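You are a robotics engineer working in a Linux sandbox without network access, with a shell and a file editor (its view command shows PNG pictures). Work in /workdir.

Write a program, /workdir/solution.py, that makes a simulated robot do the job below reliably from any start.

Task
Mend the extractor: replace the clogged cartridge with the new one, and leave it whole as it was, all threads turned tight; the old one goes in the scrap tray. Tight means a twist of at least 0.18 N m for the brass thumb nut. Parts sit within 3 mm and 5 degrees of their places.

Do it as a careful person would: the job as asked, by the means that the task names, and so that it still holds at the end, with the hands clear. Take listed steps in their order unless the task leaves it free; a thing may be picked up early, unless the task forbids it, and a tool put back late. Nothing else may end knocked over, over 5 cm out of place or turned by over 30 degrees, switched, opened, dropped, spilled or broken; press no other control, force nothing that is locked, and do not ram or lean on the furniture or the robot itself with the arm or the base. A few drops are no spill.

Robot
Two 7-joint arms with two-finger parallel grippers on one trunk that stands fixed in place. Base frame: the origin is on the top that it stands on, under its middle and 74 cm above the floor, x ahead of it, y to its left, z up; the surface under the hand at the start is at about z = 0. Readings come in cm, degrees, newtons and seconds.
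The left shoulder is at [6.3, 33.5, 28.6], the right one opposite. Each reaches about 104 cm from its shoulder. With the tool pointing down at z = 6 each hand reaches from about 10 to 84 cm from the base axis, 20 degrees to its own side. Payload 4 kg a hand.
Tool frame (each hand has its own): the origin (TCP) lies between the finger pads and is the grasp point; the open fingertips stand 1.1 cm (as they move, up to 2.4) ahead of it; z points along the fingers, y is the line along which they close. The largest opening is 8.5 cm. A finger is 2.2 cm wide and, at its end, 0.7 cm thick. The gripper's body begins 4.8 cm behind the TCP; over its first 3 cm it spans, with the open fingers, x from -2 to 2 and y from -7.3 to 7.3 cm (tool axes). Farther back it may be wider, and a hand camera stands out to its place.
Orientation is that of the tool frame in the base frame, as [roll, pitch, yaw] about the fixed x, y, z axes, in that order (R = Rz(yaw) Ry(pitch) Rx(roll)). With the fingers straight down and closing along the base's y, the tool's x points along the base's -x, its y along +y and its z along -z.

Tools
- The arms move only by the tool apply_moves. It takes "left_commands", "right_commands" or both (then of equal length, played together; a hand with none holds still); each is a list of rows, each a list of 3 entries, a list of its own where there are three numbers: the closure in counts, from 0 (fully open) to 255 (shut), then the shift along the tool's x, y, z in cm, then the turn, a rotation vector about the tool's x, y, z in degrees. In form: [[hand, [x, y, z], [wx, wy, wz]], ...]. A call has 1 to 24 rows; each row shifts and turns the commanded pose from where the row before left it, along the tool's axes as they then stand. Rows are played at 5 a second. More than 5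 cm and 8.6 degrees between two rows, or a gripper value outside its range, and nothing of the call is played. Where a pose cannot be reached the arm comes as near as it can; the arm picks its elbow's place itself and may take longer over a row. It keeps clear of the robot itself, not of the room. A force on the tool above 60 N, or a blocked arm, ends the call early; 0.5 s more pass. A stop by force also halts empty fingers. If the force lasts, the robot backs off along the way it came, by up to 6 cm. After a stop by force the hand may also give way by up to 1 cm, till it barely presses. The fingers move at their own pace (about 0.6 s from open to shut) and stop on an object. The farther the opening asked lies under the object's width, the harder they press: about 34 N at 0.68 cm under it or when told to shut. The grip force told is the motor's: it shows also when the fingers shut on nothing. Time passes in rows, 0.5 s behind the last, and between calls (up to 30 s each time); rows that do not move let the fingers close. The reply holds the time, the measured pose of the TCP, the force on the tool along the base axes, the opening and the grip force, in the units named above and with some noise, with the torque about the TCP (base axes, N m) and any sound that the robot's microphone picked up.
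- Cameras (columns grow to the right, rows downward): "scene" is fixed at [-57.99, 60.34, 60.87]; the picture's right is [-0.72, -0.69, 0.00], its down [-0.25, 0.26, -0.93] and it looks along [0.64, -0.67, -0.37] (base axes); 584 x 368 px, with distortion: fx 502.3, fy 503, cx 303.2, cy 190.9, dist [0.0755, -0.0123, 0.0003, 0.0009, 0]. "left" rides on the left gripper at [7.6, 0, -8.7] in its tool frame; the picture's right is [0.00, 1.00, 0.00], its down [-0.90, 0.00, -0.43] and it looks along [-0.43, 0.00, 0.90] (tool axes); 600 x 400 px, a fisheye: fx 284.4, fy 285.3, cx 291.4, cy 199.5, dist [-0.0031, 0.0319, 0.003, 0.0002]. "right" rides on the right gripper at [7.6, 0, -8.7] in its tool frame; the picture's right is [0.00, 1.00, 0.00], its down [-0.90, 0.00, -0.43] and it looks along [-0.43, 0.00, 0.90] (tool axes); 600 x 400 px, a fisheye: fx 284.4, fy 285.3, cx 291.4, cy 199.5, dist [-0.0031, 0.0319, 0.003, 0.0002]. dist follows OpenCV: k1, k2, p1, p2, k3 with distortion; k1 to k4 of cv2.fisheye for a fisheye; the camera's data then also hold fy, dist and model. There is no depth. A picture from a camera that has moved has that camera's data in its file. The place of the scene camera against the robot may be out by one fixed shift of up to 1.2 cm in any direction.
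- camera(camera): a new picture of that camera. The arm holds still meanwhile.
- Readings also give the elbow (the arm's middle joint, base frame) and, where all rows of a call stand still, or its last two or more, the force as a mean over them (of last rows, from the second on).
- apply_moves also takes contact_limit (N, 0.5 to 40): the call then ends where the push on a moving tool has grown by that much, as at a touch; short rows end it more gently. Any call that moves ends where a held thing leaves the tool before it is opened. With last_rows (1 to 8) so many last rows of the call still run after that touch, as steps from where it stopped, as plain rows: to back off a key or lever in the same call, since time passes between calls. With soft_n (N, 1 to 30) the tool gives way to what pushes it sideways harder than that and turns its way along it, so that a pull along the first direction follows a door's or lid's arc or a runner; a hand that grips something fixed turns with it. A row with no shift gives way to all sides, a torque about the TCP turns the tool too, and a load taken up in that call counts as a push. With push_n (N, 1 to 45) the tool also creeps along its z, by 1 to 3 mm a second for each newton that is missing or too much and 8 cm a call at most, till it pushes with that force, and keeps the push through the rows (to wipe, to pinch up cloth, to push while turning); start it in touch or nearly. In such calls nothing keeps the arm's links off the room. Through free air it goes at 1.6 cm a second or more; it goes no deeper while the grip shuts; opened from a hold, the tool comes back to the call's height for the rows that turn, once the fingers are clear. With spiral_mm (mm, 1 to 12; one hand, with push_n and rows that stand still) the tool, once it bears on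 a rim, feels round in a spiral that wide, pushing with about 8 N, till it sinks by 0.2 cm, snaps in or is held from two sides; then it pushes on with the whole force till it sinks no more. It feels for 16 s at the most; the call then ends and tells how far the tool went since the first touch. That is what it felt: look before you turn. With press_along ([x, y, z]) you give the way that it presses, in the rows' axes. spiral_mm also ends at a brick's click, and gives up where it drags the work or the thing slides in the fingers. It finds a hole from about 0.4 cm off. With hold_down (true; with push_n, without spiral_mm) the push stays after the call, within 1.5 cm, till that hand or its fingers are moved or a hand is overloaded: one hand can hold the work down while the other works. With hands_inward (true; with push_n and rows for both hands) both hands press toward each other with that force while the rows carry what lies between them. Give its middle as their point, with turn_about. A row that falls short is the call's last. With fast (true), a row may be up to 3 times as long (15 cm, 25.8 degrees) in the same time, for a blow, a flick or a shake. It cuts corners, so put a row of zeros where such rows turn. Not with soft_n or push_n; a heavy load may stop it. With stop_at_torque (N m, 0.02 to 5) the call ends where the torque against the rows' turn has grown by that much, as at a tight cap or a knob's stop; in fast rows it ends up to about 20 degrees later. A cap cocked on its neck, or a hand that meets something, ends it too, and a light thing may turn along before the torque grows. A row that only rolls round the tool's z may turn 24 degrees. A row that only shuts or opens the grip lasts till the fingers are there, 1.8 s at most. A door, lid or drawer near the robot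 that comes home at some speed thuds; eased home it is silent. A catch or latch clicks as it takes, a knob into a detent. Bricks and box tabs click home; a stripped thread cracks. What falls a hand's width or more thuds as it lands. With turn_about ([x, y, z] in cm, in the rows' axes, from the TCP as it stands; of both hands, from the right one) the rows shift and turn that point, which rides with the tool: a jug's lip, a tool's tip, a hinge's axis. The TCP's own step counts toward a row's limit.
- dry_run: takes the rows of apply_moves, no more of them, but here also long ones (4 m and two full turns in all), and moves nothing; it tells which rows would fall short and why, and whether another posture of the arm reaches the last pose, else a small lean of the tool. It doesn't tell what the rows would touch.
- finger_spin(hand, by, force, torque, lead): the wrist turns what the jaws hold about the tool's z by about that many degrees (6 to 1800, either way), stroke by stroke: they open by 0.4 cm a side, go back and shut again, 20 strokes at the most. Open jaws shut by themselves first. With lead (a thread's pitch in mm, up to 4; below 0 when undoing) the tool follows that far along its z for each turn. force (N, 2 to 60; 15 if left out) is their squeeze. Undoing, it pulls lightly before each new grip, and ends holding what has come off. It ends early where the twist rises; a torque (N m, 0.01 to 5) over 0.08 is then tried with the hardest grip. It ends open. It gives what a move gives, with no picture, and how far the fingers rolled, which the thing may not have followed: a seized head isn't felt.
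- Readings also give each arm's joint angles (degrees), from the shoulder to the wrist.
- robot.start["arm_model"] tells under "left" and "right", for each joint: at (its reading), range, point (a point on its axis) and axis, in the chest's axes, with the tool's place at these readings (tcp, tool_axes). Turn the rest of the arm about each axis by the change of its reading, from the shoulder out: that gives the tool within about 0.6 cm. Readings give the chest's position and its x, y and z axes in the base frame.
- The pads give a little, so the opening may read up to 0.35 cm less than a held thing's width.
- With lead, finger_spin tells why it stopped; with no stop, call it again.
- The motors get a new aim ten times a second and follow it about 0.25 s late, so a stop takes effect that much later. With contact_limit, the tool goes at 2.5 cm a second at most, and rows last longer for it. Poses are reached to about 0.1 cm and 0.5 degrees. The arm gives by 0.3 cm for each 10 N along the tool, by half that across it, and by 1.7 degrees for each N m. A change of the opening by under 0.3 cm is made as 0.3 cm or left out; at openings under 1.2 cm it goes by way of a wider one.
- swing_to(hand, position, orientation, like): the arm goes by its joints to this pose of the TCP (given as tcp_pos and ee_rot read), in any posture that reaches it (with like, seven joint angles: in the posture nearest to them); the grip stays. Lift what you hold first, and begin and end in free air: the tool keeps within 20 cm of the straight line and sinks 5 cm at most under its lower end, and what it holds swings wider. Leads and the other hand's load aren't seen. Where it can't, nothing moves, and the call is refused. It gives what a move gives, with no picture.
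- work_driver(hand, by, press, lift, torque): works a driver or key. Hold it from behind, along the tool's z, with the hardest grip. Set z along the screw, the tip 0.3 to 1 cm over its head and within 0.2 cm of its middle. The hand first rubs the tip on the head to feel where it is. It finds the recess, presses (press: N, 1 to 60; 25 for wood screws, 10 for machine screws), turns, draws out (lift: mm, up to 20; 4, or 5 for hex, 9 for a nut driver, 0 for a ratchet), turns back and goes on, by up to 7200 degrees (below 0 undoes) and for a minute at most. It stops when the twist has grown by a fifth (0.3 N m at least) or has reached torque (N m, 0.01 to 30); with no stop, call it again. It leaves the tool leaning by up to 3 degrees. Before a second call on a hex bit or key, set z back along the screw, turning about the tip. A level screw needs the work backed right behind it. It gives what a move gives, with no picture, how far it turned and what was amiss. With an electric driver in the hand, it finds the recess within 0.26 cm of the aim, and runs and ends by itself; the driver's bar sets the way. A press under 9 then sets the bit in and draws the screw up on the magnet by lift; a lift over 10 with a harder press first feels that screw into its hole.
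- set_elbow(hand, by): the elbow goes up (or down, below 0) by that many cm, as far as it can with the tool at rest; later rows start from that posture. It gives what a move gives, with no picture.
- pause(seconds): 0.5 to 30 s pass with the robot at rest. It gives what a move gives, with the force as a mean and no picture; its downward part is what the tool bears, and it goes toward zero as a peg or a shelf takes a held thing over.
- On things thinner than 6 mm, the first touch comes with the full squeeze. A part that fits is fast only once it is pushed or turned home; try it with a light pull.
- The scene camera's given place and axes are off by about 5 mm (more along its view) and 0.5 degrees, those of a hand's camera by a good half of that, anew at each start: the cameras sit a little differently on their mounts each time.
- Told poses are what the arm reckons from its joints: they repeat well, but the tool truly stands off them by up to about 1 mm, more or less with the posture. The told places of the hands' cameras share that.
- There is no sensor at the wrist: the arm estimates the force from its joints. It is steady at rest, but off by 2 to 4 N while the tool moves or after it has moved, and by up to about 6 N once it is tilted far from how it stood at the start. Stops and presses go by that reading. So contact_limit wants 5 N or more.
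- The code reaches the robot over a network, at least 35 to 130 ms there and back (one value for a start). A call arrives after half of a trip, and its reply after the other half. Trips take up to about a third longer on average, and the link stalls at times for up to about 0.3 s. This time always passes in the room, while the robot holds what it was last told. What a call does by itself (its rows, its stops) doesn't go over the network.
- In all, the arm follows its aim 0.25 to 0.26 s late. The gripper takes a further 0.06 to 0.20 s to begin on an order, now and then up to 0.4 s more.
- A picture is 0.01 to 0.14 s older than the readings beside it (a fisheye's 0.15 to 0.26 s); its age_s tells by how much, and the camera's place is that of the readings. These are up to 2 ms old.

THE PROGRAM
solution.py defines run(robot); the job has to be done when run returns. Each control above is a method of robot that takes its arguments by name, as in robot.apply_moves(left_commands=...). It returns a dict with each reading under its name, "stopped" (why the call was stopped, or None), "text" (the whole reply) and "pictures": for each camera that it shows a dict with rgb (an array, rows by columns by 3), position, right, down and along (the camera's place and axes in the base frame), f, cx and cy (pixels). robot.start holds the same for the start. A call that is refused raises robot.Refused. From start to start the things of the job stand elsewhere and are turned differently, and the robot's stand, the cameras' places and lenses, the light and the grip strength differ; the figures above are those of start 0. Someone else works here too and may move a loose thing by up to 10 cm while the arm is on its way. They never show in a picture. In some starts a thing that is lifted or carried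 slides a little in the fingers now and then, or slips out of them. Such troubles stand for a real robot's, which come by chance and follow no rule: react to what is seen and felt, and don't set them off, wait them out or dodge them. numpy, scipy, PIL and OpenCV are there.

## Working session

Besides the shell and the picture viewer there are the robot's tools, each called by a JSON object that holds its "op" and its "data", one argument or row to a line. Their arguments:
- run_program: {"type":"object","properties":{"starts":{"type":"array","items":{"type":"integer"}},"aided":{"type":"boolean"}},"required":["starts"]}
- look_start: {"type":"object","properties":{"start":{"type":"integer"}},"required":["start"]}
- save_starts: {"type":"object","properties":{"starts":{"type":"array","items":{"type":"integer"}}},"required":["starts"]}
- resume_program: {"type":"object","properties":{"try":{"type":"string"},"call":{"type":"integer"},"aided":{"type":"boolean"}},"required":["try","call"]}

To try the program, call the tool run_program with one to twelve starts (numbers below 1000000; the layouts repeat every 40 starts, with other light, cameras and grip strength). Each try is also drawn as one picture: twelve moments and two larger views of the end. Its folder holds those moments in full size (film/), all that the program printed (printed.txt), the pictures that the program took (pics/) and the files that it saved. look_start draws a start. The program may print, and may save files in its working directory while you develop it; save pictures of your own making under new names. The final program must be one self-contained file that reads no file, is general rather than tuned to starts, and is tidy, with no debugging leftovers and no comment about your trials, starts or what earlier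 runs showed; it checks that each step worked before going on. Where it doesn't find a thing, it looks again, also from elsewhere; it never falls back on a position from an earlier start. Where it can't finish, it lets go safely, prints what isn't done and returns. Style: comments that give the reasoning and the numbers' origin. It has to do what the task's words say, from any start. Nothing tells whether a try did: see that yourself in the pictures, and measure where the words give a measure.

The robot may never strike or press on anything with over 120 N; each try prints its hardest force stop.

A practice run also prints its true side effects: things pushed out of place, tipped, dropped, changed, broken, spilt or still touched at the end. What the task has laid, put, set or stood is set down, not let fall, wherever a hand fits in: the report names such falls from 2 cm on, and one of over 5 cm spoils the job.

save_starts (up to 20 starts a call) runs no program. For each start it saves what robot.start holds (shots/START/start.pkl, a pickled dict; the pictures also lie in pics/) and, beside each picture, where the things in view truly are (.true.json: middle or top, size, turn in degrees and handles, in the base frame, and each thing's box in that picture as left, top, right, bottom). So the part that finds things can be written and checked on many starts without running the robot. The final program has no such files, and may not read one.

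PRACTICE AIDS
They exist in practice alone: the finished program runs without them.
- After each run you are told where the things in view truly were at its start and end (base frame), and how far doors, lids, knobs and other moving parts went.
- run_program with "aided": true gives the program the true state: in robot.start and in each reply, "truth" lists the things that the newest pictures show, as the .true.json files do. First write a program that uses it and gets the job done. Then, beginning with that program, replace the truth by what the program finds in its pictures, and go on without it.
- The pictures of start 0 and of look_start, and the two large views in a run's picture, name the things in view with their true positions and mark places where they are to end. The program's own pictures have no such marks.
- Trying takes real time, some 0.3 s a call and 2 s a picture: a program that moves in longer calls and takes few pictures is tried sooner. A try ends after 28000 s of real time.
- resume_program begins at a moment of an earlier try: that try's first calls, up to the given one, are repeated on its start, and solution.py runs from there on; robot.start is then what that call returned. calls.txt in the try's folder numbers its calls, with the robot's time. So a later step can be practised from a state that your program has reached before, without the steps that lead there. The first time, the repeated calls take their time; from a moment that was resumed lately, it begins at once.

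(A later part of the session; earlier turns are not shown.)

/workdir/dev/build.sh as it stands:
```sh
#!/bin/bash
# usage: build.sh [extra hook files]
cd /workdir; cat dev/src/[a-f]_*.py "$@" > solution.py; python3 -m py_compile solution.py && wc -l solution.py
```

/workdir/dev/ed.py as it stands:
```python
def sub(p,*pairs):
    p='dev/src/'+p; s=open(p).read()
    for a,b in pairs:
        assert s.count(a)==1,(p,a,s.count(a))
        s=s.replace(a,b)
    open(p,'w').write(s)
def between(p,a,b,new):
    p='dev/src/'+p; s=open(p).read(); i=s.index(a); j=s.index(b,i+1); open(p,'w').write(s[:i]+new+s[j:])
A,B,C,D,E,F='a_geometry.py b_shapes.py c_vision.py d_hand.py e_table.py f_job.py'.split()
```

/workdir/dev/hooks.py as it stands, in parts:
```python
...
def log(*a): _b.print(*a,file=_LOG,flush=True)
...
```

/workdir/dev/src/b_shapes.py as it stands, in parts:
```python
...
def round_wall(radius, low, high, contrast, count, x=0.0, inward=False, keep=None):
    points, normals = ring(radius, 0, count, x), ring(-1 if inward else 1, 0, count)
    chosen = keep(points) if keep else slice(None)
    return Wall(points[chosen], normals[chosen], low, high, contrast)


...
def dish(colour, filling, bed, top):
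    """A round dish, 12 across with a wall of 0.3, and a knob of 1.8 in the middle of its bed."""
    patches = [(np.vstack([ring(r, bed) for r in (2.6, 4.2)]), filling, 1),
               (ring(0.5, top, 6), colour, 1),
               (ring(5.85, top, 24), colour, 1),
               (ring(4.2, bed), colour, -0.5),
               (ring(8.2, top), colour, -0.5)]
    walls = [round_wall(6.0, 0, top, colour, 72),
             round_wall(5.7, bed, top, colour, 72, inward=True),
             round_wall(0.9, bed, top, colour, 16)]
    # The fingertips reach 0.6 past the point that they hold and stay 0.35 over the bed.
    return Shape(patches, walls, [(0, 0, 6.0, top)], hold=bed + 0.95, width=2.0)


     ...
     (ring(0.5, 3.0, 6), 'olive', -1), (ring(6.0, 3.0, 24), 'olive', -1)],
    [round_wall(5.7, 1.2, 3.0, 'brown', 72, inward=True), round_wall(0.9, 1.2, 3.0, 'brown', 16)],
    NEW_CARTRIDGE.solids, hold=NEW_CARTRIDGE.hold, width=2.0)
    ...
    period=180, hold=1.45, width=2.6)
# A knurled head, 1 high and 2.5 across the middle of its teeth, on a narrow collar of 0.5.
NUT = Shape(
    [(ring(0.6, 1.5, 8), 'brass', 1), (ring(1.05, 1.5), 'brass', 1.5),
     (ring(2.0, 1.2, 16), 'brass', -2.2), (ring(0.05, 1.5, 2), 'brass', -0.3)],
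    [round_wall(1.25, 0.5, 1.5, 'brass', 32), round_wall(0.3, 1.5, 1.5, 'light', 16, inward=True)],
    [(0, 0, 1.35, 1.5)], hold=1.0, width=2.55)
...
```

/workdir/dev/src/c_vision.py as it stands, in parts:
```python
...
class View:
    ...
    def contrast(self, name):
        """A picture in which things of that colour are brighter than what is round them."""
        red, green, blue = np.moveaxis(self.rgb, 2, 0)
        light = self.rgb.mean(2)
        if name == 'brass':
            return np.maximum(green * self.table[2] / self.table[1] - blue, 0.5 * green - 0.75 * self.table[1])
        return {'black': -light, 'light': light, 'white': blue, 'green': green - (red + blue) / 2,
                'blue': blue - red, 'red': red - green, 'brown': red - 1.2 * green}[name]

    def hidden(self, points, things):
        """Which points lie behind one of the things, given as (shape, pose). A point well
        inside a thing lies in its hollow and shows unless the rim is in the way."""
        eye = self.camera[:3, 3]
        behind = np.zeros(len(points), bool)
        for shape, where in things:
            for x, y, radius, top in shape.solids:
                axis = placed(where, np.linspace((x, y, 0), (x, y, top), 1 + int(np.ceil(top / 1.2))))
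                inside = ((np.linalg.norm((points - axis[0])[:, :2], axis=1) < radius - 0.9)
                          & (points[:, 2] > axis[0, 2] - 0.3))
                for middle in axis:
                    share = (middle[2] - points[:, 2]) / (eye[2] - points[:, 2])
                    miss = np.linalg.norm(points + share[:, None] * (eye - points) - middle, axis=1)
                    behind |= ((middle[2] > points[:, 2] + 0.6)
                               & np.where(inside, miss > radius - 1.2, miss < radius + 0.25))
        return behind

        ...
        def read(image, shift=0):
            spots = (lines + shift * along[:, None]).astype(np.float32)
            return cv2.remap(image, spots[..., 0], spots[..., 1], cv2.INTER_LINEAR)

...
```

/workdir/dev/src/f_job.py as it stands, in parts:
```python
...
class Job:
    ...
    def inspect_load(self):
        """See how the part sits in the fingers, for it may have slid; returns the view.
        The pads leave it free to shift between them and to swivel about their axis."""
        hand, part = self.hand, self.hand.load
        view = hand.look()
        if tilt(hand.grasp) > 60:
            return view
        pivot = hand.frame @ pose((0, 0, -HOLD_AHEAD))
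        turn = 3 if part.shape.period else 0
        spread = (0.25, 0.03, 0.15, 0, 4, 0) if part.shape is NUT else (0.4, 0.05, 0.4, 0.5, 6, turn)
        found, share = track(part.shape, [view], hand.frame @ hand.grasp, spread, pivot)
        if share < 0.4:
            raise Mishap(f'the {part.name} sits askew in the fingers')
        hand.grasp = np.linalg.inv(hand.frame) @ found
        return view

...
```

View /workdir/dev/m1.png

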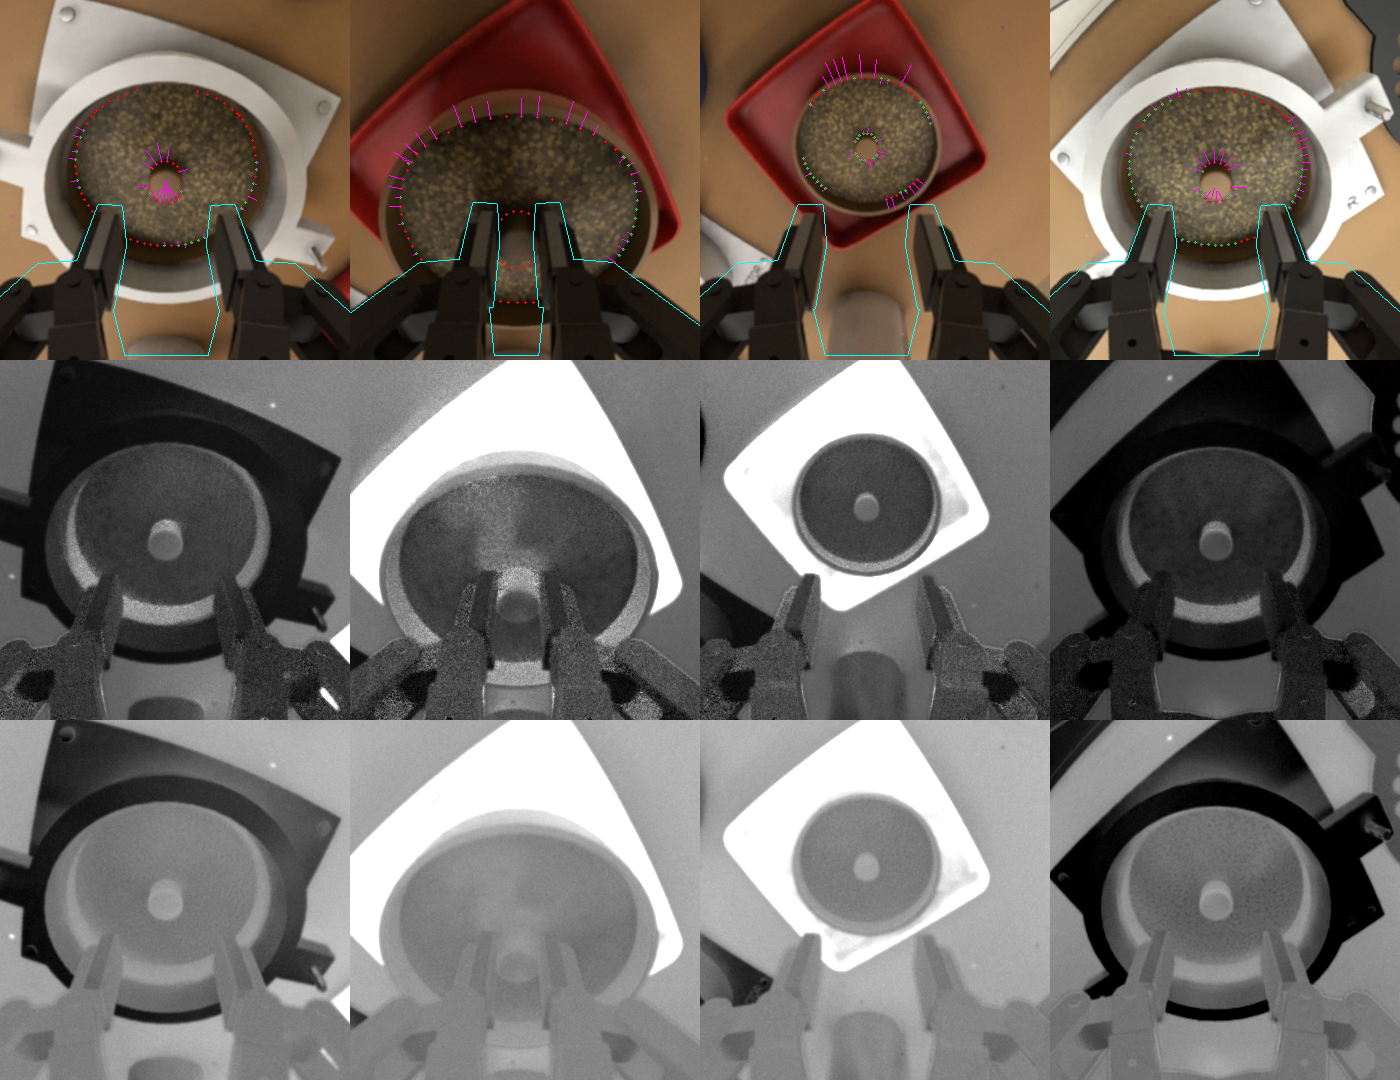

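```bash
cd /workdir; python3 - <<'EOF'
exec(open('dev/ed.py').read())
sub(B,("round_wall(1.25, 0.5, 1.5, 'brass', 32)","round_wall(1.31, 0.5, 1.5, 'brass', 32)"),("1 high and 2.5 across the middle of its teeth,","1 high and 2.6 across,"))
sub(C,("'brown': red - 1.2 * green}","'brown': 120 * np.log((red + 6) / (green + 6))}"),("miss > radius - 1.2","miss > radius - 1.4"))
sub(F,("spread = (0.25, 0.03, 0.15, 0, 4, 0) if part.shape is NUT else (0.4, 0.05, 0.4, 0.5, 6, turn)","""# A nut is too small to show how far off it is or how it leans.
        spread = (0.25, 0.15, 0, 0, 0, 0) if part.shape is NUT else (0.4, 0.15, 0.4, 0.5, 6, turn)"""))
EOF
for k in clogged new prefilter grille; do echo $k; python3 dev/t4.py $k runs/017_start17 runs/017_start4 2>&1 | grep -v "q0.[01]" | awk 'NR%2==1' | cut -c4-; done;  python3 dev/t4.py nut runs/017_start17 runs/017_start4 2>&1 | awk '{print $(NF>0?1:1),$2,$3,$4,$5,$6,$7}' | awk 'NR%4==1' | cut -c4- | paste - - -
```

```text
clogged
_start17 395   z0.4 d24 q0.89 m0.53 [-0.05 -0.18] 56/64 top-0.02 foot-0.03 | 16/16 top-0.00 foot+0.02
_start17 406   z0.4 d24 q0.82 m0.46 [-0.06 -0.18] 59/72 top-0.01 foot-0.02 | 16/16 top+0.00 foot+0.03
_start17 419   z0.4 d17 q0.86 m0.68 [-0.01 -0.12] 41/42 top+0.01 foot-0.03 | 16/16 top-0.07 foot+0.04
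_start17 431   z0.4 d24 q0.87 m0.26 [-0.07 -0.12] 56/66 top-0.02 foot-0.04 | 16/16 top+0.01 foot+0.05
_start17 446   z0.4 d24 q0.86 m0.54 [-0.06 -0.17] 61/72 top-0.00 foot-0.03 | 16/16 top+0.01 foot+0.03
_start17 458 H z6.4 d13 q0.61 m0.54 [-0.02 -0.08] 51/52 top+0.00 foot-0.04 | 8/9 top-0.16 foot+0.09
_start17 467 H z4.1 d13 q0.55 m0.64 [ 0.   -0.04] 52/52 top+0.01 foot-0.05 | 7/9 top-0.13 foot+0.10
_start17 480   z0.4 d24 q0.92 m0.99 [-0.01 -0.01] 25/44 top+0.00 foot-0.02 | 16/16 top-0.02 foot+0.07
_start4 491   z0.4 d18 q1.00 m0.69 [ 0.   -0.09] 41/41 top+0.01 foot-0.05 | 16/16 top+0.00 foot+0.02
_start4 506 H z4.1 d14 q0.66 m0.63 [-0.01 -0.03] 50/52 top+0.01 foot-0.04 | 5/10 top+nan foot+0.09
_start4 520   z0.4 d25 q0.94 m0.79 [-0.02  0.01] 27/47 top-0.00 foot-0.02 | 16/16 top+0.01 foot+0.04
new
_start17 503   z0.0 d25 q0.91 m0.98 [0.01 0.04] 69/69 top+0.03 foot-0.14 | 71/72 top-0.02 foot-0.03 | 15/16 top-0.03 foot-0.29
_start17 514 H z1.4 d14 q0.65 m0.70 [ 0.02 -0.  ] 49/50 top+0.06 foot-0.01 | 51/53 top+0.00 foot-0.06 | 9/10 top-0.03 foot+0.02
_start17 535   z0.4 d25 q0.97 m0.98 [-0.01 -0.06] 41/41 top-0.00 foot+nan | 59/59 top+0.01 foot-0.02 | 15/16 top-0.01 foot-0.28
_start4 530   z0.0 d18 q0.93 m0.90 [ 0.02 -0.05] 57/59 top+0.02 foot-0.19 | 58/59 top+0.00 foot-0.02 | 16/16 top-0.05 foot+0.09
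_start4 549 H z6.7 d14 q0.90 m0.79 [-0.03 -0.03] 49/49 top-0.00 foot+0.01 | 52/53 top+0.00 foot-0.02 | 9/9 top-0.13 foot+0.09
prefilter
_start17 39   z3.4 d20 q0.21 m-0.45 [ 0.41 -0.16] 11/35 top-0.03 foot+nan | - | -
_start17 367   z3.4 d24 q0.92 m0.99 [-0.03 -0.15] 57/57 top+0.05 foot+nan | 72/72 top-0.04 foot-0.05 | 16/16 top-0.09 foot-0.12
_start17 378 H z6.3 d13 q0.73 m0.79 [ 0.04 -0.11] 48/50 top+0.01 foot+0.00 | 51/52 top+0.01 foot-0.06 | 9/9 top-0.11 foot+0.02
_start17 391   z0.0 d24 q0.94 m0.99 [ 0.   -0.08] 72/72 top+0.03 foot-0.01 | 72/72 top-0.03 foot-0.05 | 16/16 top-0.06 foot-0.10
_start17 558 H z1.5 d13 q0.90 m0.77 [ 0.09 -0.11] 48/49 top+0.01 foot-0.01 | 50/52 top-0.00 foot-0.04 | 8/8 top-0.14 foot+0.05
_start17 575   z3.4 d24 q0.94 m0.99 [-0.08 -0.13] 57/57 top+0.04 foot+nan | 72/72 top-0.04 foot-0.05 | 16/16 top-0.09 foot-0.14
_start4 455   z3.4 d18 q0.95 m0.91 [ 0.06 -0.06] 44/44 top+0.06 foot+nan | 58/58 top+0.00 foot-0.06 | 16/16 top-0.06 foot+0.01
_start4 472 H z3.7 d13 q0.91 m0.55 [-0.02 -0.08] 49/49 top+0.02 foot+0.00 | 51/52 top+0.01 foot-0.04 | 9/9 top-0.13 foot+0.05
_start4 575   z0.0 d18 q0.87 m0.92 [-0.   -0.11] 59/59 top+0.03 foot-0.18 | 59/59 top-0.00 foot-0.06 | 16/16 top-0.05 foot+0.03
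_start4 589 H z6.7 d13 q0.88 m0.74 [-0.01 -0.09] 48/50 top+0.00 foot+0.01 | 52/52 top+0.00 foot-0.04 | 9/9 top-0.15 foot+0.04
grille
_start17 35   z5.7 d22 q0.63 m0.51 [ 0.05 -0.04] 55/56 top+0.18 foot-0.00 | - | -
_start17 43   z5.7 d22 q0.65 m0.49 [ 0.08 -0.08] 58/59 top+0.13 foot+0.08 | 3/3 top+nan foot-0.01 | 7/7 top+nan foot-0.03
_start17 334   z5.7 d24 q0.97 m0.93 [ 0.02 -0.16] 70/70 top-0.01 foot-0.01 | 9/9 top-0.02 foot-0.03 | 4/7 top+nan foot-0.07
_start17 350 H z8.2 d13 q0.97 m0.71 [-0.01 -0.16] 46/46 top+0.01 foot+0.01 | 7/10 top+0.00 foot-0.01 | 7/7 top+nan foot-0.01
_start17 363   z0.0 d24 q1.00 m0.97 [ 0.09 -0.18] 70/70 top+0.00 foot-0.01 | 10/10 top-0.01 foot+0.00 | 7/7 top+nan foot+0.04
_start17 592 H z1.6 d12 q0.75 m0.82 [ 0.08 -0.07] 29/46 top+0.00 foot+0.15 | 10/10 top-0.02 foot-0.02 | 4/7 top+nan foot-0.02
_start17 607   z5.7 d24 q0.97 m0.94 [ 0.01 -0.1 ] 70/70 top-0.01 foot-0.01 | 10/10 top-0.03 foot-0.02 | 4/7 top+nan foot-0.05
_start4 41   z5.7 d18 q0.90 m0.64 [-0.03 -0.07] 64/64 top-0.04 foot+nan | - | 5/5 top+nan foot-0.02
_start4 421   z5.7 d25 q0.99 m0.88 [ 0.02 -0.06] 70/70 top-0.01 foot-0.05 | 10/10 top-0.01 foot+0.04 | 6/7 top+nan foot+0.01
_start4 432 H z8.3 d13 q0.97 m0.86 [-0.04 -0.01] 47/47 top+0.00 foot+0.05 | 10/10 top-0.01 foot-0.02 | 7/7 top+nan foot-0.01
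_start4 447   z0.0 d25 q0.87 m1.00 [ 0.05 -0.13] 61/70 top+0.01 foot+0.18 | 10/10 top+0.00 foot+0.03 | 7/7 top+nan foot+0.07
_start4 621 H z1.5 d14 q0.60 m0.74 [-0.06 -0.09] 18/47 top+0.03 foot+nan | 10/10 top+0.01 foot-0.00 | 6/7 top+nan foot+0.01
_start4 641   z5.7 d25 q1.00 m0.84 [-0.06 -0.06] 70/70 top-0.01 foot-0.02 | 10/10 top-0.01 foot-0.02 | 7/7 top+nan foot+0.01
_start17 35 z6.2 d19 q0.85 m1.00 [	_start17 163 H z8.7 d13 q1.00 m0.62	_start17 199 z6.2 d24 q0.81 m0.99 [-0.04
_start17 330 z0.0 d24 q1.00 m0.88 [	_start17 627 H z4.5 d12 q0.97 m0.70	_start17 669 H z1.5 d13 q1.00 m0.65
_start17 694 z0.0 d17 q0.90 m1.00 [	_start17 719 z0.0 d25 q0.94 m0.88 [	_start17 744 z0.0 d24 q0.98 m0.88 [-0.04
_start17 779 z0.0 d17 q0.88 m1.00 [	_start17 806 z0.0 d24 q0.90 m0.88 [-0.02	_start17 852 H z4.2 d13 q0.91 m0.65
_start17 896 H z1.5 d13 q1.00 m0.65	_start17 918 z0.0 d17 q0.96 m0.88 [-0.02	_start17 969 H z4.5 d13 q1.00 m0.62
_start17 1005 H z4.2 d13 q1.00 m0.65	_start4 49 z6.2 d25 q0.85 m0.79 [	_start4 177 H z4.5 d13 q1.00 m0.71
_start4 258 z0.0 d19 q0.92 m0.40 [	_start4 406 H z4.0 d13 q1.00 m0.67	_start4 658 z0.0 d25 q0.96 m0.88 [
_start4 682 z0.0 d25 q0.83 m0.82 [	_start4 706 z0.0 d25 q0.98 m0.88 [	_start4 730 z0.0 d25 q0.92 m0.70 [
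_start4 754 z0.0 d25 q0.96 m0.88 [	_start4 778 z0.0 d25 q0.92 m0.88 [	
```

```bash
cd /workdir; python3 - <<'EOF'
exec(open('dev/ed.py').read())
sub(B,("round_wall(5.7, bed, top, colour, 72, inward=True),\n             round_wall(0.9, bed, top, colour, 16)]","round_wall(5.7, bed + 0.05, top, colour, 72, inward=True),\n             round_wall(0.9, bed, top - 0.2, colour, 16)]"),
("[round_wall(5.7, 1.2, 3.0, 'brown', 72, inward=True), round_wall(0.9, 1.2, 3.0, 'brown', 16)]","[round_wall(5.7, 1.25, 3.0, 'brown', 72, inward=True), round_wall(0.9, 1.2, 2.8, 'brown', 16)]"))
sub(C,("'black': -light,","'black': -red,"))
EOF
dev/build.sh dev/hooks.py
```

```text
1521 solution.py
```

{"op": "run_program", "data": {
  "starts": [17,4,25,7],
  "aided": true
}}

```text
start 17: the program ran to its end; ended at 2970 s after 2354 calls; force stops 0; side effects: none; picture: runs/018_start17/film.png
truly, at the start (base frame, cm): new cartridge middle [18.0, 0.0, 1.5], turned 26.0 degrees; blue prefilter middle [30.0, -25.0, 4.5], turned -90.0 degrees; black grille middle [30.0, -25.0, 6.9], turned -90.0 degrees; brass thumb nut middle [30.0, -15.8, 7.0], turned -90.0 degrees; brass thumb nut middle [30.0, -34.2, 7.0], turned -90.0 degrees; scrap tray top [21.2, -52.7, 0.4], turned -109.0 degrees; blue paint jar middle [68.0, -56.0, 5.1], turned -106.0 degrees; red paint jar middle [50.0, 11.0, 5.1], turned -74.0 degrees; leaflet middle [61.1, -24.3, 13.3], turned -85.0 degrees; scrap tray middle [21.2, -52.7, 1.5], turned -109.0 degrees; green paint jar middle [38.0, -85.0, 5.1], turned -79.0 degrees; dried pour middle [59.0, -77.0, 0.9], turned -93.0 degrees; orange paint jar middle [68.0, 8.0, 5.1], turned -110.0 degrees
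truly, at the end (base frame, cm): blue prefilter middle [30.0, -25.1, 4.5], turned -90.0 degrees; black grille middle [30.0, -25.0, 6.9], turned -90.0 degrees; brass thumb nut middle [30.0, -15.8, 6.9], turned -42.0 degrees; brass thumb nut middle [30.0, -34.2, 6.9], turned -124.0 degrees; clogged cartridge middle [21.2, -52.7, 1.9], turned -161.0 degrees; scrap tray top [21.2, -52.7, 0.4], turned -109.0 degrees; purple paint jar middle [40.0, 36.0, 5.1], turned -100.0 degrees; blue paint jar middle [24.0, 37.0, 5.1], turned -102.0 degrees; scrap tray middle [21.2, -52.7, 1.5], turned -109.0 degrees; red paint jar middle [50.0, 11.0, 5.1], turned -74.0 degrees; dried pour middle [63.0, 30.0, 0.9], turned -95.0 degrees
[589] the first nut won't go into its place
[1616] the first nut doesn't tighten
[1623] searching for the first nut
[1695] the second nut won't go into its place
[1727] the second nut slipped out of the fingers
[1734] searching for the second nut
[1768] searching for the second nut
[1783] searching for the second nut
[1849] the second nut won't go into its place
[1851] the second nut slipped out of the fingers
[1859] searching for the second nut
[1897] searching for the second nut
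[1909] searching for the second nut
[1970] the second nut won't go into its place
[2345] the second nut is tight: 0.36 N m
cpu 45

start 4: the program ran to its end; ended at 905 s after 668 calls; force stops 0; side effects: none; picture: runs/018_start4/film.png
truly, at the start (base frame, cm): new cartridge middle [28.6, 51.6, 1.5], turned -150.0 degrees; blue prefilter middle [30.0, 15.0, 4.5], turned -90.0 degrees; black grille middle [30.0, 15.0, 6.9], turned -90.0 degrees; brass thumb nut middle [30.0, 24.2, 7.0], turned -90.0 degrees; brass thumb nut middle [30.0, 5.8, 7.0], turned -90.0 degrees; scrap tray top [27.0, -20.9, 0.4], turned -100.0 degrees; leaflet middle [52.3, 13.7, 13.3], turned -88.0 degrees; red paint jar middle [50.0, 51.0, 5.1], turned -74.0 degrees; orange paint jar middle [68.0, 48.0, 5.1], turned -110.0 degrees; purple paint jar middle [40.0, 76.0, 5.1], turned -100.0 degrees; blue paint jar middle [68.0, -16.0, 5.1], turned -106.0 degrees; dried pour middle [63.0, 70.0, 0.9], turned -95.0 degrees
truly, at the end (base frame, cm): blue prefilter middle [30.0, 15.0, 4.5], turned -90.0 degrees; black grille middle [30.0, 14.9, 6.9], turned -90.0 degrees; brass thumb nut middle [36.5, 39.5, 0.8], turned -100.0 degrees; brass thumb nut middle [15.4, 3.4, 0.8], turned -139.0 degrees; clogged cartridge middle [27.6, -21.5, 1.9], turned -121.0 degrees; scrap tray top [27.0, -20.9, 0.4], turned -100.0 degrees; yellow paint jar middle [23.0, -47.0, 5.1], turned -85.0 degrees; green paint jar middle [38.0, -45.0, 5.1], turned -79.0 degrees; leaflet middle [52.3, 13.7, 13.3], turned -88.0 degrees; red paint jar middle [50.0, 51.0, 5.1], turned -74.0 degrees
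[542] the first nut is no longer where it was
[553] the first nut is no longer where it was
[564] the first nut is no longer where it was
[575] the first nut is no longer where it was
[586] the first nut is no longer where it was
[597] the first nut is no longer where it was
[608] the first nut is no longer where it was
[619] the first nut is no longer where it was
[630] the first nut is no longer where it was
[641] the first nut is no longer where it was
[652] the first nut is no longer where it was
[663] the first nut is no longer where it was
[665] Stopped: the first nut can't be put in its place. Not done: put the first nut in its place; put the second nut
cpu 26

start 25: the program ran to its end; ended at 687 s after 439 calls; force stops 0; side effects: prefilter is still touched; picture: runs/018_start25/film.png
truly, at the start (base frame, cm): new cartridge middle [17.9, -11.7, 1.5], turned -20.0 degrees; blue prefilter middle [25.0, -30.0, 4.5], turned -90.0 degrees; black grille middle [25.0, -30.0, 6.9], turned -90.0 degrees; brass thumb nut middle [25.0, -20.8, 7.0], turned -90.0 degrees; brass thumb nut middle [25.0, -39.2, 7.0], turned -90.0 degrees; scrap tray top [21.8, -58.4, 0.4], turned -103.0 degrees; blue paint jar middle [63.0, -61.0, 5.1], turned -106.0 degrees; red paint jar middle [45.0, 6.0, 5.1], turned -74.0 degrees; scrap tray middle [21.8, -58.4, 1.5], turned -103.0 degrees; orange paint jar middle [63.0, 3.0, 5.1], turned -110.0 degrees; leaflet middle [52.0, -29.6, 13.3], turned -70.0 degrees; dried pour middle [54.0, -82.0, 0.9], turned -93.0 degrees; green paint jar middle [33.0, -90.0, 5.1], turned -79.0 degrees
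truly, at the end (base frame, cm): new cartridge middle [17.9, -11.7, 1.5], turned -20.0 degrees; blue prefilter middle [16.4, -24.7, 4.7], turned -116.0 degrees; black grille middle [24.5, 5.1, 1.2], turned -147.0 degrees; brass thumb nut middle [29.0, -11.6, 0.8], turned -41.0 degrees; brass thumb nut middle [33.2, -45.8, 0.8], turned -48.0 degrees; clogged cartridge middle [25.0, -30.0, 1.9], turned -90.0 degrees; scrap tray top [21.8, -58.4, 0.4], turned -103.0 degrees; scrap tray middle [21.8, -58.4, 1.5], turned -103.0 degrees; leaflet middle [52.0, -29.6, 13.3], turned -70.0 degrees; red paint jar middle [45.0, 6.0, 5.1], turned -74.0 degrees; yellow paint jar middle [18.0, -92.0, 5.1], turned -85.0 degrees; green paint jar middle [33.0, -90.0, 5.1], turned -79.0 degrees
[399] the left arm fell short of a pose
[400] the left arm fell short of a pose
[403] the left arm fell short of a pose
[404] the left arm fell short of a pose
[406] the left arm fell short of a pose
[407] the left arm fell short of a pose
[409] the left arm fell short of a pose
[410] the left arm fell short of a pose
[412] the left arm fell short of a pose
[413] the left arm fell short of a pose
[415] the left arm fell short of a pose
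[416] the left arm fell short of a pose
[418] the left arm fell short of a pose
[419] the left arm fell short of a pose
[421] the left arm fell short of a pose
[422] the left arm fell short of a pose
[424] the left arm fell short of a pose
[425] the left arm fell short of a pose
[427] the left arm fell short of a pose
[428] the left arm fell short of a pose
[430] the left arm fell short of a pose
[431] the left arm fell short of a pose
[433] the left arm fell short of a pose
[434] the left arm fell short of a pose
[436] the left arm fell short of a pose
[436] Stopped: the prefilter can't be put on the table. Not done: put the prefilter on the table; put the old cartri
[438] the left arm fell short of a pose
[439] the left arm fell short of a pose
cpu 14

start 7: the program ran to its end; ended at 83 s after 70 calls; force stops 0; side effects: none; picture: runs/018_start7/film.png
truly, at the start (base frame, cm): new cartridge middle [33.8, -6.8, 1.5], turned -3.0 degrees; blue prefilter middle [10.0, 15.0, 4.5], turned 90.0 degrees; black grille middle [10.0, 15.0, 6.9], turned 90.0 degrees; brass thumb nut middle [10.0, 5.8, 7.0], turned 90.0 degrees; brass thumb nut middle [10.0, 24.2, 7.0], turned 90.0 degrees; scrap tray top [16.5, 56.4, 0.4], turned 99.0 degrees; yellow paint jar middle [17.0, 77.0, 5.1], turned 95.0 degrees; scrap tray middle [16.5, 56.4, 1.5], turned 99.0 degrees
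truly, at the end (base frame, cm): new cartridge middle [33.8, -6.8, 1.5], turned -3.0 degrees; blue prefilter middle [10.0, 15.0, 4.5], turned 90.0 degrees; black grille middle [10.0, 15.0, 6.9], turned 90.0 degrees; brass thumb nut middle [10.0, 5.8, 7.0], turned 90.0 degrees; brass thumb nut middle [10.0, 24.2, 7.0], turned 90.0 degrees; scrap tray top [16.5, 56.4, 0.4], turned 99.0 degrees; leaflet middle [-22.5, 15.9, 13.3], turned 100.0 degrees
[45] the right arm fell short of a pose
[47] the right arm fell short of a pose
[49] the right arm fell short of a pose
[51] the right arm fell short of a pose
[53] the right arm fell short of a pose
[55] the right arm fell short of a pose
[57] the right arm fell short of a pose
[59] the right arm fell short of a pose
[61] the right arm fell short of a pose
[63] the right arm fell short of a pose
[65] the right arm fell short of a pose
[67] the right arm fell short of a pose
[68] Stopped: the first nut can't be put on the table. Not done: put the first nut on the table; put the second nut
[70] the right arm fell short of a pose
cpu 7
```

```bash
cd /workdir; f=runs/018_start17/log.txt; awk '/# bring first nut in/{f=1} f' $f | awk '/# pick_up/{f=1} f' | grep -v "fit \|climb" | sed -n '8,62p' | cut -c1-250 | sed 's/ apply / /; s/el[0-9]* q7.*[0-9] $//'
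```

```text
  534 r n7 c130 ['contact_limit'] t793 [ 44.03 -34.01   2.71  -1.6    0.1   -0.2 ] F [-0.2, 0.3, 4.2] Mz 0.09 w 4.12 0.1 
  535 r n1 c130  t794 [ 44.06 -34.11   2.82  -1.6    0.    -0.2 ] F [-1.0, 0.2, 3.0] Mz 0.05 w 4.12 0.1 
  536 r n1 c130  t794 [ 43.94 -34.09   2.84  -1.6    0.3    0.2 ] F [0.2, 0.9, 2.1] Mz -0.04 w 4.12 0.1 
  537 r n1 c130  t795 [ 44.06 -34.12   2.81  -1.6   -0.2    0.  ] F [-0.6, -0.4, 1.9] Mz 0.02 w 4.12 0.1 
  538 r n1 c130  t796 [ 43.96 -33.99   2.76  -1.6   -0.2   -0.1 ] F [-0.6, -0.1, 2.0] Mz 0.03 w 4.12 0.0 
  539 r n1 c130  t797 [ 43.93 -34.09   2.78  -1.6    0.1    0.4 ] F [-1.2, 0.4, 3.5] Mz 0.09 w 4.12 0.0 
  540 r n1 c130  t797 [ 44.06 -34.07   2.81  -1.6    0.2   -0.3 ] F [-1.8, -0.2, 3.0] Mz 0.04 w 4.12 0.0 
  541 r n1 c255  t799 [ 44.08 -34.07   2.81  -1.6    0.2   -0.3 ] F [-1.7, -0.4, 3.0] Mz 0.04 w 2.65 38.5 
  542 r n4 c255 ['contact_limit'] t800 [ 44.05 -34.11   4.31  -1.6    0.2   -0.3 ] F [-2.8, 2.2, 0.2] Mz -0.01 w 2.65 38.5 
  543 r n1 c255  t801 [ 44.07 -34.11   4.3   -1.6    0.2   -0.3 ] F [-2.8, 2.1, 0.3] Mz -0.02 w 2.65 38.9 
  544 LOOK right
   = load first nut G [  -0.05   -0.08   -2.81 -101.7     0.33    0.14] P [  44.01  -34.2     1.49 -103.3     0.      0.  ] TRUE [44.0, -34.1, 2.2] y-175.0 t1 ERR [ 0.01 -0.1   0.04]
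# insert first nut
  545 r n2 c255  t802 [ 44.03 -34.07   6.9   -1.6    0.1   -0.3 ] F [-0.1, 1.2, 0.9] Mz 0.04 w 2.65 38.9 
  546 r n10 c255  t804 [ 30.15 -34.26  11.11  -3.5    0.3   -0.2 ] F [0.8, 0.8, 0.6] Mz 0.08 w 2.65 39.2 
  547 r n1 c255  t805 [ 30.09 -34.28  11.22  -3.     0.4   -0.2 ] F [-0.3, 0.3, 0.9] Mz -0.06 w 2.65 39.1 
  548 r n1 c255  t806 [ 30.08 -34.28  11.21  -3.     0.4   -0.2 ] F [-0.3, 0.3, 1.0] Mz -0.06 w 2.65 39.3 
  549 LOOK right
   = load first nut G [  -0.03   -0.08   -2.81 -101.7     0.33    0.14] P [  30.03  -34.36    8.4  -104.7     0.06   -0.22] TRUE [30.0, -34.3, 9.2] y-176.0 t1 ERR [ 0.03 -0.07 -0.05]
  550 r n1 c255  t807 [ 30.13 -34.28  10.7   -3.    -0.3   -0.3 ] F [-1.0, -0.8, 2.7] Mz 0.14 w 2.65 39.3 
  551 r n1 c255  t808 [ 30.09 -34.18  10.7   -3.4    0.4   -0.2 ] F [-1.9, 0.6, 3.0] Mz 0.06 w 2.65 38.7 
  552 r n1 c255  t809 [ 30.02 -34.29  10.76  -3.5    0.1   -0.6 ] F [1.1, -0.1, 1.8] Mz 0.08 w 2.65 38.7 
  553 r n1 c255  t810 [ 30.14 -34.26  10.65  -3.     0.4   -0.2 ] F [0.3, 1.7, 1.9] Mz -0.03 w 2.65 38.9 
  554 r n1 c255  t810 [ 30.14 -34.27  10.76  -3.     0.4   -0.2 ] F [-0.2, 1.5, 1.8] Mz 0.01 w 2.65 39.1 
  555 r n1 c255  t811 [ 30.05 -34.24  10.67  -3.5   -0.3   -0.3 ] F [-1.9, -0.7, 1.0] Mz 0.04 w 2.65 38.7 
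  556 r n12 c255 ['contact_limit'] t814 [ 30.02 -34.22   9.64  -3.5   -0.2   -0.2 ] F [-1.6, 1.4, 5.2] Mz 0.08 w 2.65 39.3 
  557 r n2 c255 ['contact_limit'] t815 [ 30.02 -34.22   9.64  -3.5   -0.3   -0.2 ] F [-1.1, 1.4, 2.2] Mz 0.07 w 2.65 39.0 el69 q7 0 ["stopped in row 2 (right hand): the force on the tool changed by as much as was asked; the commanded pose now l
  558 r n2 c255  t816 [ 30.04 -34.24  10.    -3.5   -0.3   -0.3 ] F [-0.8, 0.9, 1.7] Mz -0.14 w 2.65 38.0 
  559 r n4 c255  t818 [ 30.01 -34.26  11.22  -3.5   -0.3   -0.3 ] F [-1.8, 3.0, 0.7] Mz -0.03 w 2.65 38.2 
  560 r n1 c255  t818 [ 30.02 -34.26  11.2   -3.5   -0.3   -0.3 ] F [-1.7, 2.8, 0.6] Mz -0.02 w 2.65 39.1 
  561 LOOK right
   = load first nut G [  -0.01   -0.08   -2.81 -101.7     0.33    0.14] P [  30.02  -34.36    8.39 -105.2     0.1     0.49] TRUE [30.0, -34.2, 9.1] y-176.0 t0 ERR [ 0.01 -0.16  0.04]
  562 r n1 c255  t820 [ 30.05 -34.21  10.7   -3.     0.2   -0.6 ] F [-0.9, 1.9, 2.9] Mz 0.04 w 2.65 38.3 
  563 r n12 c255 ['contact_limit'] t822 [ 30.04 -34.21   9.68  -2.9    0.3   -0.5 ] F [-0.1, 1.8, 2.6] Mz 0.16 w 2.6 39.1 el69 q7 0 ["stopped in row 12 (right hand): the force on the tool changed by as much as was asked; the commanded pose now 
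  564 r n2 c255 ['contact_limit'] t824 [ 30.04 -34.21   9.68  -2.9    0.3   -0.5 ] F [-0.1, 1.8, 2.5] Mz 0.16 w 2.6 39.0 el69 q7 0 ["stopped in row 2 (right hand): the force on the tool changed by as much as was asked; the commanded pose now li
  565 r n2 c255  t825 [ 30.02 -34.21  10.03  -3.     0.4   -0.5 ] F [-0.6, -0.3, 2.0] Mz 0.15 w 2.6 38.9 
  566 r n3 c255  t826 [ 30.09 -34.21  11.17  -3.     0.3   -0.5 ] F [0.7, 2.1, 1.0] Mz -0.02 w 2.6 38.2 
  567 r n1 c255  t827 [ 30.08 -34.21  11.15  -3.     0.3   -0.5 ] F [0.7, 2.0, 1.0] Mz -0.01 w 2.6 38.6 
  568 LOOK right
   = load first nut G [  -0.03   -0.08   -2.81 -101.7     0.33    0.14] P [  30.03  -34.32    8.34 -104.7    -0.22   -0.06] TRUE [30.0, -34.2, 9.0] y-173.0 t0 ERR [ 0.03 -0.11  0.09]
  569 r n1 c255  t828 [ 30.02 -34.25  10.71  -3.     0.4   -0.5 ] F [0.4, 0.8, 0.1] Mz 0.18 w 2.6 38.7 
  570 r n1 c255  t828 [ 30.08 -34.2   10.79  -3.5    0.    -0.2 ] F [-0.3, 1.2, 1.9] Mz 0.04 w 2.6 38.6 
  571 r n1 c255  t829 [ 30.15 -34.27  10.66  -3.     0.    -0.2 ] F [-0.8, 3.3, 1.9] Mz 0.09 w 2.6 38.6 
  572 r n1 c255  t830 [ 30.05 -34.27  10.69  -3.3    0.3   -0.3 ] F [-0.3, 1.9, 3.4] Mz 0.05 w 2.6 39.3 
  573 r n1 c255  t831 [ 30.09 -34.27  10.73  -3.3    0.3   -0.3 ] F [-0.5, 2.1, 4.1] Mz 0.06 w 2.6 38.9 
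  574 r n13 c255 ['contact_limit'] t834 [ 30.08 -34.22   9.71  -3.5    0.3   -0.3 ] F [0.3, 2.7, 2.0] Mz 0.05 w 2.6 38.9 el69 q7 0 ["stopped in row 13 (right hand): the force on the tool changed by as much as was asked; the commanded pose now l
  575 r n2 c255 ['contact_limit'] t835 [ 30.08 -34.22   9.71  -3.5    0.3   -0.3 ] F [0.3, 2.5, 2.9] Mz 0.03 w 2.6 38.8 el69 q7 0 ["stopped in row 2 (right hand): the force on the tool changed by as much as was asked; the commanded pose now lie
  576 r n2 c255  t836 [ 30.06 -34.21   9.99  -2.9    0.3   -0.3 ] F [1.1, 1.8, 1.6] Mz -0.13 w 2.6 39.1 
  577 r n4 c255  t838 [ 30.08 -34.24  11.26  -3.     0.3   -0.3 ] F [-1.6, 2.2, 2.0] Mz -0.06 w 2.6 39.3 
  578 r n1 c255  t838 [ 30.08 -34.24  11.24  -3.     0.3   -0.3 ] F [-1.6, 2.2, 1.9] Mz -0.06 w 2.6 39.0 
  579 LOOK right
   = load first nut G [   0.02   -0.11   -2.81 -101.7     0.33    0.14] P [  30.08  -34.36    8.43 -104.7    -0.02   -0.1 ] TRUE [30.0, -34.2, 9.1] y-172.0 t0 ERR [ 0.08 -0.16  0.08]
  580 r n1 c255  t839 [ 29.99 -34.22  10.68  -3.5    0.3   -0.3 ] F [-0.1, 0.9, 2.8] Mz 0.11 w 2.6 38.4 
  581 r n1 c255  t840 [ 30.12 -34.18  10.79  -2.9    0.2   -0.3 ] F [-0.2, 1.2, 3.2] Mz -0.01 w 2.6 38.4 
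  582 r n1 c255  t841 [ 29.96 -34.25  10.72  -3.5    0.3   -0.3 ] F [-0.9, 1.5, 2.5] Mz 0.03 w 2.6 38.5 
```

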